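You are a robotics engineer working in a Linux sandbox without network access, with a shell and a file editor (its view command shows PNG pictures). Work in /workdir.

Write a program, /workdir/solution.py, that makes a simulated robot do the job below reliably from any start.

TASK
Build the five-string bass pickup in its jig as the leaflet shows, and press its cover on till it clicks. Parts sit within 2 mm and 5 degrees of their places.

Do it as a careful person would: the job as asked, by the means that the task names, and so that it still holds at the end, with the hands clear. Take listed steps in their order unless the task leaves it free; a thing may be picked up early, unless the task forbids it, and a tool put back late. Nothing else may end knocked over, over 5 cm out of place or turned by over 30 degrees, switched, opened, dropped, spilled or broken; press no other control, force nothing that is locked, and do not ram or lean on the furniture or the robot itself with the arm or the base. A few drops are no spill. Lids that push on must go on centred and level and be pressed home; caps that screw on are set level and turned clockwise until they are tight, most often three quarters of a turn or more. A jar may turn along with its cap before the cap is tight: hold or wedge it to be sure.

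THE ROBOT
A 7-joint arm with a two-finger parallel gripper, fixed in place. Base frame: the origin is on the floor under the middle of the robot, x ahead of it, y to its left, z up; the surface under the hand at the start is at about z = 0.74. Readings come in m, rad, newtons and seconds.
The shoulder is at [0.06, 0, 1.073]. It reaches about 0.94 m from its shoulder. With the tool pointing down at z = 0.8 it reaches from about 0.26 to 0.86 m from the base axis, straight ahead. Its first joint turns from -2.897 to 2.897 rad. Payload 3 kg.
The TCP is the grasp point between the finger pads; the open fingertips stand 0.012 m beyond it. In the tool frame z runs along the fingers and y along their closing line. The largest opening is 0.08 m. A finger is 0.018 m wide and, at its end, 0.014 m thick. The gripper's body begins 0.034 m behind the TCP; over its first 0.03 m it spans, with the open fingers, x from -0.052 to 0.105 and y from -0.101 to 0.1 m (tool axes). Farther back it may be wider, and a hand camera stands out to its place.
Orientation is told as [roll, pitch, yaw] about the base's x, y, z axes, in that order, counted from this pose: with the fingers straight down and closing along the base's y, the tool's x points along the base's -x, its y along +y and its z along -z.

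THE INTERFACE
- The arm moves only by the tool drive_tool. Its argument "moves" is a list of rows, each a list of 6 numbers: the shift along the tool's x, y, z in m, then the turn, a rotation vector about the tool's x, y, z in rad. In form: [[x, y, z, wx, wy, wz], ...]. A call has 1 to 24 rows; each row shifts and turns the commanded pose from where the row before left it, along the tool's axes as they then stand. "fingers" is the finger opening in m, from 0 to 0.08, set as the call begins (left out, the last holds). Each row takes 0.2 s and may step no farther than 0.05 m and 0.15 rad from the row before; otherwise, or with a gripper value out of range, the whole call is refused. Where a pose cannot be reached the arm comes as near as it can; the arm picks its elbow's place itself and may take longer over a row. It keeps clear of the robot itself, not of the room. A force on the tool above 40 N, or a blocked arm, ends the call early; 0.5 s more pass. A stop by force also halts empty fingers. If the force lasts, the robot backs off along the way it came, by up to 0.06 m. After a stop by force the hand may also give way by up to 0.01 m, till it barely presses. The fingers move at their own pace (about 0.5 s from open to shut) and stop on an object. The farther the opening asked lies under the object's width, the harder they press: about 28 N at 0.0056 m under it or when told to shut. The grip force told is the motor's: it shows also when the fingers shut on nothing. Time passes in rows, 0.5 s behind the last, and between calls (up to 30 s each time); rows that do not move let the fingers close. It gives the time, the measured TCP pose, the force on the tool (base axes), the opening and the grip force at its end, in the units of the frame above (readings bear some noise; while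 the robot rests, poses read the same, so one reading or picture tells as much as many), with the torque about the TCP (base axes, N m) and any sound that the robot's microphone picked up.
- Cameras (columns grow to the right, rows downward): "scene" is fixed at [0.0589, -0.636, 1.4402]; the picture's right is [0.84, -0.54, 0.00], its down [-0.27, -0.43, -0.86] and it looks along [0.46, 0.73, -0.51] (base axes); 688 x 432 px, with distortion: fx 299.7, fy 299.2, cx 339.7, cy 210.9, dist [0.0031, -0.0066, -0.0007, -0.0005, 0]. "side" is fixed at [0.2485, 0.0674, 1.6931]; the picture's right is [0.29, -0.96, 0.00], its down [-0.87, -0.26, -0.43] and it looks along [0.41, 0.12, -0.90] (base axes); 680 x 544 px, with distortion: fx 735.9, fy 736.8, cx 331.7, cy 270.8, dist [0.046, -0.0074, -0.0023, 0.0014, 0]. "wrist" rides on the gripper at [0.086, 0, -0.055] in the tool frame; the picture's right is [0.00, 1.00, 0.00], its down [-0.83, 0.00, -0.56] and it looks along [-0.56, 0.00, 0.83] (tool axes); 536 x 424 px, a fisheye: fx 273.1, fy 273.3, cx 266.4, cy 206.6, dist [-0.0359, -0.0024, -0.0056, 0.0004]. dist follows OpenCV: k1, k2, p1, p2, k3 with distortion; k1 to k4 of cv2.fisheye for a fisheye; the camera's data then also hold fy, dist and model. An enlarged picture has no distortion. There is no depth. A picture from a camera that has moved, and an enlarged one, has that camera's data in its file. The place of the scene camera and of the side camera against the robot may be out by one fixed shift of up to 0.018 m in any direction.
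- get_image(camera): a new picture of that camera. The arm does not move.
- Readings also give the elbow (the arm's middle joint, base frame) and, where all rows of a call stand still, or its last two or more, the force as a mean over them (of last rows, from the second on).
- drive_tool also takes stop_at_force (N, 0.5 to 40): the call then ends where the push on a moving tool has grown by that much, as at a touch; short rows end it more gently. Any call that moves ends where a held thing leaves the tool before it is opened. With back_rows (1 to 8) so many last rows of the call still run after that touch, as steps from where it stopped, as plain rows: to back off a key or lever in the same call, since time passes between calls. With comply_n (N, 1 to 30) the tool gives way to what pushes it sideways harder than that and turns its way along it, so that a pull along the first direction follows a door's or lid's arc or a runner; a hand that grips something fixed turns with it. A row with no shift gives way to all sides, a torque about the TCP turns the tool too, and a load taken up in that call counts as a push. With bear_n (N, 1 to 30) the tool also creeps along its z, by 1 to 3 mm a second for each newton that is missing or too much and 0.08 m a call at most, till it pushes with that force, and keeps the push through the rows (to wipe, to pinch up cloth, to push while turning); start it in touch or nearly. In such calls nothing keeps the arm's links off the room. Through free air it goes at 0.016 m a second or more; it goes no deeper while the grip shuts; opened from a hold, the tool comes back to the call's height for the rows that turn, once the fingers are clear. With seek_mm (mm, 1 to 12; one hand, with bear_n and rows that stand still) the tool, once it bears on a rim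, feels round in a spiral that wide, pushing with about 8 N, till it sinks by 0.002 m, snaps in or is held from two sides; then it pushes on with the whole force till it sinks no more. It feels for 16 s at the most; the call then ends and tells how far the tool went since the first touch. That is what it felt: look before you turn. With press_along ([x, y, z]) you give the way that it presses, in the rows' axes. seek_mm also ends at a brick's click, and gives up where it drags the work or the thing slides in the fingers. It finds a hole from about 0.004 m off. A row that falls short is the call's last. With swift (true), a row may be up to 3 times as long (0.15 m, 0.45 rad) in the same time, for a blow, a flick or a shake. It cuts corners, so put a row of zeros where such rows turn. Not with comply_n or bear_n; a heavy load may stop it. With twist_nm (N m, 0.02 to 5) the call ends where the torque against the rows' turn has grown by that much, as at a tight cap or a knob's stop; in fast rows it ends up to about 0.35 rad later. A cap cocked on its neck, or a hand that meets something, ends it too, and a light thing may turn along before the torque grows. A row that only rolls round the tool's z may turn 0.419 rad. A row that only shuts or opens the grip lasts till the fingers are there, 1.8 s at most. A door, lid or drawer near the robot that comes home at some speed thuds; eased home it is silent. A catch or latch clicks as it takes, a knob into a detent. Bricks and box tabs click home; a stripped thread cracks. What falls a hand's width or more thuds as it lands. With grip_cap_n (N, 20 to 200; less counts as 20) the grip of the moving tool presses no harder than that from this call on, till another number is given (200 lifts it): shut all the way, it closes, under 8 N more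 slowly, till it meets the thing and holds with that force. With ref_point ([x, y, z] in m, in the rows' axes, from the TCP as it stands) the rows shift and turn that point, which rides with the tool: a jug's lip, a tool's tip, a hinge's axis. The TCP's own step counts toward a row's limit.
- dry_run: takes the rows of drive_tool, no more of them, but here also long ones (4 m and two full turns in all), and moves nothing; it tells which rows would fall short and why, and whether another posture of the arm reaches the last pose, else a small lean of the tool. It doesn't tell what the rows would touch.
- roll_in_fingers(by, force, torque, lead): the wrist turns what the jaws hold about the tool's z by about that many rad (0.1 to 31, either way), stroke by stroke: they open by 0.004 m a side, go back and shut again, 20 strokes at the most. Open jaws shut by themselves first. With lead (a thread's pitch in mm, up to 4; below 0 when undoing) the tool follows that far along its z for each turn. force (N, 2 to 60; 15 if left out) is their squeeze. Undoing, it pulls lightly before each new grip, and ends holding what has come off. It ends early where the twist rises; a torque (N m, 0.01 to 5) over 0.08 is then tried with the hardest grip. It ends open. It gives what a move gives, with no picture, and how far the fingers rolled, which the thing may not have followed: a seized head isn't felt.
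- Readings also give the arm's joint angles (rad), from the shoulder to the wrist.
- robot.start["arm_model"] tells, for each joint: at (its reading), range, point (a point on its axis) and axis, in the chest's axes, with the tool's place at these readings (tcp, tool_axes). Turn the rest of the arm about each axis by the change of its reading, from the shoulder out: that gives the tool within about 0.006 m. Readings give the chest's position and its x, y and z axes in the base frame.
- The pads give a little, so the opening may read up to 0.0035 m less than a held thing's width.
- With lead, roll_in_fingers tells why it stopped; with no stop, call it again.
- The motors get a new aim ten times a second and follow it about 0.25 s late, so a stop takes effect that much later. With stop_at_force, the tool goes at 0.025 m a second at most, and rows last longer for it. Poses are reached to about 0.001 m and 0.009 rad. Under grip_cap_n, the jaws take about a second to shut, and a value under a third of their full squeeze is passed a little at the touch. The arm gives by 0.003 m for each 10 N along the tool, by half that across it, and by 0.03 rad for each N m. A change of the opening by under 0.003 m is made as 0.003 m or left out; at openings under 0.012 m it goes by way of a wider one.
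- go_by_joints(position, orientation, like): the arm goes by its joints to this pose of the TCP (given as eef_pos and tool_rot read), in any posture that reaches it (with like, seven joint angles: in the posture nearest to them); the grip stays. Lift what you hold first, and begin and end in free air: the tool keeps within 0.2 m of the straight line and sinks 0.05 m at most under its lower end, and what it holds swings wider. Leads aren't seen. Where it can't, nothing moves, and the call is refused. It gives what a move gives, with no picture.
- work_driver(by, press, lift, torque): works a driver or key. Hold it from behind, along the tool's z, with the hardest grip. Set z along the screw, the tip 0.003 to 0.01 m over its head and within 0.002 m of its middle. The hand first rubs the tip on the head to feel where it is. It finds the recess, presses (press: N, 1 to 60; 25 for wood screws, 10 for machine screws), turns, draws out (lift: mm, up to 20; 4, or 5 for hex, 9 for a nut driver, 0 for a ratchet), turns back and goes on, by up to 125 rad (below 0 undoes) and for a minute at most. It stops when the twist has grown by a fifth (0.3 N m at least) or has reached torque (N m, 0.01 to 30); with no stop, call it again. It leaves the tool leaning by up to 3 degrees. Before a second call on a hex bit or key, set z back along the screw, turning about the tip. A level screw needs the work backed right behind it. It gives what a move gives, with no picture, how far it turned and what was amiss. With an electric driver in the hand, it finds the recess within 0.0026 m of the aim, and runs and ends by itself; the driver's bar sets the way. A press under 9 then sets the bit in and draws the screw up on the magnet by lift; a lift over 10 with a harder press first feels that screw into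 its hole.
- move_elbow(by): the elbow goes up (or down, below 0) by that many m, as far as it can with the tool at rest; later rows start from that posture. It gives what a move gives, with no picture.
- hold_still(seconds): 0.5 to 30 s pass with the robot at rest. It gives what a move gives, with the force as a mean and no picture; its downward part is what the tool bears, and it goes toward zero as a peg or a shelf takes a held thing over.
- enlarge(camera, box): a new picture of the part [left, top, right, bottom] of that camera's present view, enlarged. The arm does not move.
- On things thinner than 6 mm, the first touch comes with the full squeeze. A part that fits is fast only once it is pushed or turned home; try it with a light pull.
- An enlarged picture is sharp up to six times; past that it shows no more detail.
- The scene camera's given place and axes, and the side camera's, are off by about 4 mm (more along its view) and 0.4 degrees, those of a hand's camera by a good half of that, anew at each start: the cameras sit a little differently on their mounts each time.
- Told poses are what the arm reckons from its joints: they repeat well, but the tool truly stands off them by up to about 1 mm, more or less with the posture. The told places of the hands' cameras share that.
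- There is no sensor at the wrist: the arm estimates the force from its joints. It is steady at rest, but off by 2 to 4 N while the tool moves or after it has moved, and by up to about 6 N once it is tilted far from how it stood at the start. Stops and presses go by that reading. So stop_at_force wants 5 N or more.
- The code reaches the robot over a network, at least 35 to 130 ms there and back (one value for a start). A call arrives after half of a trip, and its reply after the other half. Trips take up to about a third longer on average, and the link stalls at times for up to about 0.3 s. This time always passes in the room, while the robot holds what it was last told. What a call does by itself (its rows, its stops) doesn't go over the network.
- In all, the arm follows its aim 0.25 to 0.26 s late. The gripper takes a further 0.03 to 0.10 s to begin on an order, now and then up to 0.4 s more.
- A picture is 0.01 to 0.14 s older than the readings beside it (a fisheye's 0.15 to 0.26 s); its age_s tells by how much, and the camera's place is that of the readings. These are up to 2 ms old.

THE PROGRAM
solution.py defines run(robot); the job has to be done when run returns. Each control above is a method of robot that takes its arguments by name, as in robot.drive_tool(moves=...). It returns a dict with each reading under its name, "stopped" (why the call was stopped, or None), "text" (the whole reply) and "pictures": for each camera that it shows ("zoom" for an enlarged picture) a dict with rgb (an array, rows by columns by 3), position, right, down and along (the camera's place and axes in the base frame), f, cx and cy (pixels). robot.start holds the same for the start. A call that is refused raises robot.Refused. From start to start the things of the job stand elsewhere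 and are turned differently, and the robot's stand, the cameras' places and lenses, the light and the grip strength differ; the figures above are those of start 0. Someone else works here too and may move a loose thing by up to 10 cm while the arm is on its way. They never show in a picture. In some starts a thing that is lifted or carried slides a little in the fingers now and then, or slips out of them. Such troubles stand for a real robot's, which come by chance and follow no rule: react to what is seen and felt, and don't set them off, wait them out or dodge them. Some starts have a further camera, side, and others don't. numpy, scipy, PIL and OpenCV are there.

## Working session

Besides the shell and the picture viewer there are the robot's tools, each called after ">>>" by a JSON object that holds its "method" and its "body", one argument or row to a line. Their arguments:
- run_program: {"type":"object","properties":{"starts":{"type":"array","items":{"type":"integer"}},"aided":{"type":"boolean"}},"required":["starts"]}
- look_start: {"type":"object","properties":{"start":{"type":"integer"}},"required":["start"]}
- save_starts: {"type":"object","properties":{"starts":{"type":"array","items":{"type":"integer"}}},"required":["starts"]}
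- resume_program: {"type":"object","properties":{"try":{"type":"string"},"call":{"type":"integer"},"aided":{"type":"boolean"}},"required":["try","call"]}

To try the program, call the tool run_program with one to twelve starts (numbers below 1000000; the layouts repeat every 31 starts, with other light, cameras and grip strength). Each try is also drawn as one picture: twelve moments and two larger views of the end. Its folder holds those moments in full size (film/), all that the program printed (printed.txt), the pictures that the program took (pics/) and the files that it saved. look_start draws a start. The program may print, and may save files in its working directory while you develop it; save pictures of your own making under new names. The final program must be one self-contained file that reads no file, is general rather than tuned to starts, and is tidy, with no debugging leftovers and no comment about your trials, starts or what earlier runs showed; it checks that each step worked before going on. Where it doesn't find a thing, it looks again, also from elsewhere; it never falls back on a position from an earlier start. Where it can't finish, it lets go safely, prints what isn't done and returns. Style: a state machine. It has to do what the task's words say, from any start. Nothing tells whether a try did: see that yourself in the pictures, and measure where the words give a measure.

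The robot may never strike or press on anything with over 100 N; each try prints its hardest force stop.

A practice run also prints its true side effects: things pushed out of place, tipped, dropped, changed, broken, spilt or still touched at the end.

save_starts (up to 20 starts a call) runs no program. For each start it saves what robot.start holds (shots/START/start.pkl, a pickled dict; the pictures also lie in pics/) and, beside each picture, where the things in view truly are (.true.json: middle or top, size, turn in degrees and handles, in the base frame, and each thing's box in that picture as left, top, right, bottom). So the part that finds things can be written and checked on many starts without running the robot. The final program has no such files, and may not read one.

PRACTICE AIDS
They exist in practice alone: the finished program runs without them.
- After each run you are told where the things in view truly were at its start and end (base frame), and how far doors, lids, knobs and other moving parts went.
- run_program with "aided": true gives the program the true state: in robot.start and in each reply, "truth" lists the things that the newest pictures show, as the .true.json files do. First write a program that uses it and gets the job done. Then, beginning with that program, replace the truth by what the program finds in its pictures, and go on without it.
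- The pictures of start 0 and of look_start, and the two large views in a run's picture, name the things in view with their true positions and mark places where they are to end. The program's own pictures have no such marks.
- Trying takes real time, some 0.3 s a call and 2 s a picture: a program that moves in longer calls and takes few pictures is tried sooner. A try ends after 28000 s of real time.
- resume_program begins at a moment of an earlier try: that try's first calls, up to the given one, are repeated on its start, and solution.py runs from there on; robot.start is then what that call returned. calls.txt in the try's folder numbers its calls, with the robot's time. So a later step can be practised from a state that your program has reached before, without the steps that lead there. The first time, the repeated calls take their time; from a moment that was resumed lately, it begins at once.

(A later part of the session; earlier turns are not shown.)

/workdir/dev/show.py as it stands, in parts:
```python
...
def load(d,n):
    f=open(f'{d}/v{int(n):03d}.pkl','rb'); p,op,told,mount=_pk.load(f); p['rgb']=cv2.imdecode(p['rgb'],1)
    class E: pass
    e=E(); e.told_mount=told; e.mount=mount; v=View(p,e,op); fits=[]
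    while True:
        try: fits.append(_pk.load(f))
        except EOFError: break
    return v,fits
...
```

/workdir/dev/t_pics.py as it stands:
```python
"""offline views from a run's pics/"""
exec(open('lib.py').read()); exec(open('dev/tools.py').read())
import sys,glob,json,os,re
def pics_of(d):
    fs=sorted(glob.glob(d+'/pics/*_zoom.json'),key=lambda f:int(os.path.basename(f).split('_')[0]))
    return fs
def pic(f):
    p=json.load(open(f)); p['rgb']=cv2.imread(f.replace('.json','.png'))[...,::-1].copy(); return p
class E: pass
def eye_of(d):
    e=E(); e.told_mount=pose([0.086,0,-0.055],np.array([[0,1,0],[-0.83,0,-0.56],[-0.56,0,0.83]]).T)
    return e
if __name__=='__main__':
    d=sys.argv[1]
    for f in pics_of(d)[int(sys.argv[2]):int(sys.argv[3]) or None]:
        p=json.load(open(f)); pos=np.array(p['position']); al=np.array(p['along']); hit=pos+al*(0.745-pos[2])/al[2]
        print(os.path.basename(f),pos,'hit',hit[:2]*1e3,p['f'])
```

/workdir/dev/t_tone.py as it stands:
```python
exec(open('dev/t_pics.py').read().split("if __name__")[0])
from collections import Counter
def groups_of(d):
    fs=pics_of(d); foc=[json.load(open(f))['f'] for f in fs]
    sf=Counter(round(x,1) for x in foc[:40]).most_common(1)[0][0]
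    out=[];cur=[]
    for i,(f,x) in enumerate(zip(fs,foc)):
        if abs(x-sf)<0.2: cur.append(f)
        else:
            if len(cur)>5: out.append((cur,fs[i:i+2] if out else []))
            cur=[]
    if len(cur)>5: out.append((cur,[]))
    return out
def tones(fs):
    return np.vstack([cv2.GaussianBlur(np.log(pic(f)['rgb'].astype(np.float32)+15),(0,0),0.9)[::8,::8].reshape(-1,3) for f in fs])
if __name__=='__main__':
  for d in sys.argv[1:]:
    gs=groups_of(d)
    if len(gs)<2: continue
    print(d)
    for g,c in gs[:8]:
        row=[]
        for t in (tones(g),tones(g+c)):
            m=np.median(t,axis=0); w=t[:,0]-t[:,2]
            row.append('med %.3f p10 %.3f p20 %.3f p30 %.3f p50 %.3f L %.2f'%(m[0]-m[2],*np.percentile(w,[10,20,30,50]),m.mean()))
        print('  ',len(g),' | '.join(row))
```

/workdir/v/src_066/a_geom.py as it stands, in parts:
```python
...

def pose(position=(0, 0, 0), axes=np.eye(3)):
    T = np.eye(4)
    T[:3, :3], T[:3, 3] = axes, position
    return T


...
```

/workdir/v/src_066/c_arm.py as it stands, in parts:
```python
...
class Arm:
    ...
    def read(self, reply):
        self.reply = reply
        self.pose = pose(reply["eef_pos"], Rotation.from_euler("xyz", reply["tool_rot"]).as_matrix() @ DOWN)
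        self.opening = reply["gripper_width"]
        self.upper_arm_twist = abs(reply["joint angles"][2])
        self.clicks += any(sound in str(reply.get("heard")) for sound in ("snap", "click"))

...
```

View /workdir/v/a.png

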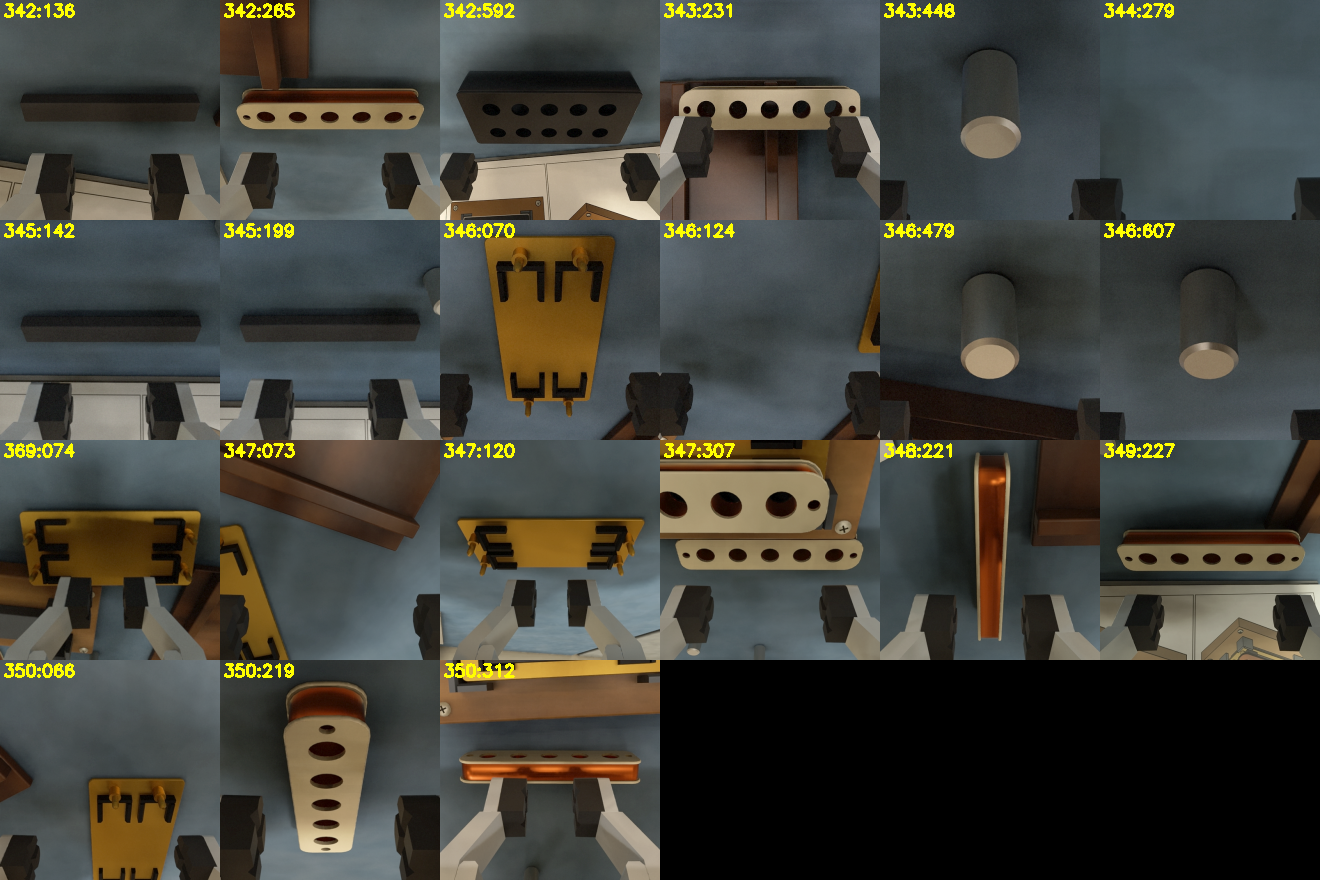

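```bash
cd /workdir && python - <<'EOF'
exec(open('dev/t_tone.py').read().split("if __name__=='__main__':\n  for")[0])
tiles=[]
for d,first in (('runs/066_start343','460'),('runs/066_start346','082'),('runs/066_start346','486'),('runs/066_start346','619'),('runs/067_start348','234'),('runs/067_start350','231')):
    fs=pics_of(d); g=[g for g,c in groups_of(d) if os.path.basename(g[0]).startswith(first)][0]
    i,j=fs.index(g[0]),fs.index(g[-1])
    for f in [fs[i-2],fs[i-1]]+fs[j+1:j+5]:
        im=cv2.resize(cv2.imread(f.replace('.json','.png')),(200,200),interpolation=cv2.INTER_AREA)
        p=json.load(open(f)); pos=np.array(p['position']); al=np.array(p['along']); hit=(pos+al*(0.745-pos[2])/al[2])*1e3
        im=np.clip(255*(im/255.)**0.75,0,255).astype(np.uint8); cv2.putText(im,d[-3:]+':'+os.path.basename(f)[:3]+' %d,%d'%tuple(hit[:2]),(3,16),0,0.5,(0,255,255),2); tiles.append(im)
cv2.imwrite('v/a.png',np.vstack([np.hstack(tiles[i:i+6]) for i in range(0,len(tiles),6)]))
EOF
```

```text
(no output)
```

View /workdir/v/a.png

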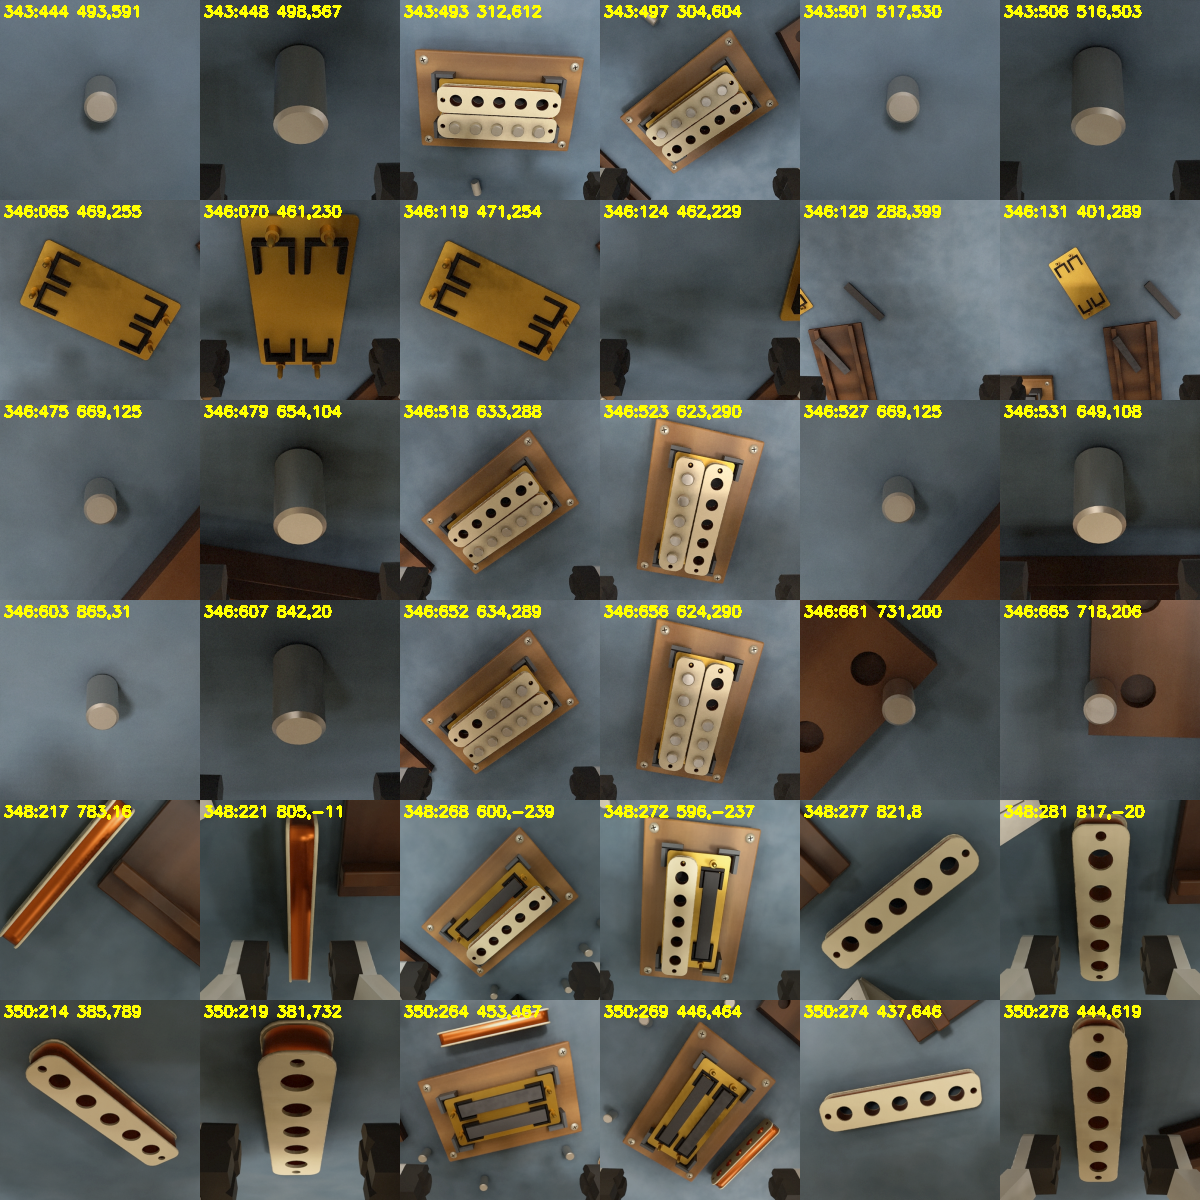

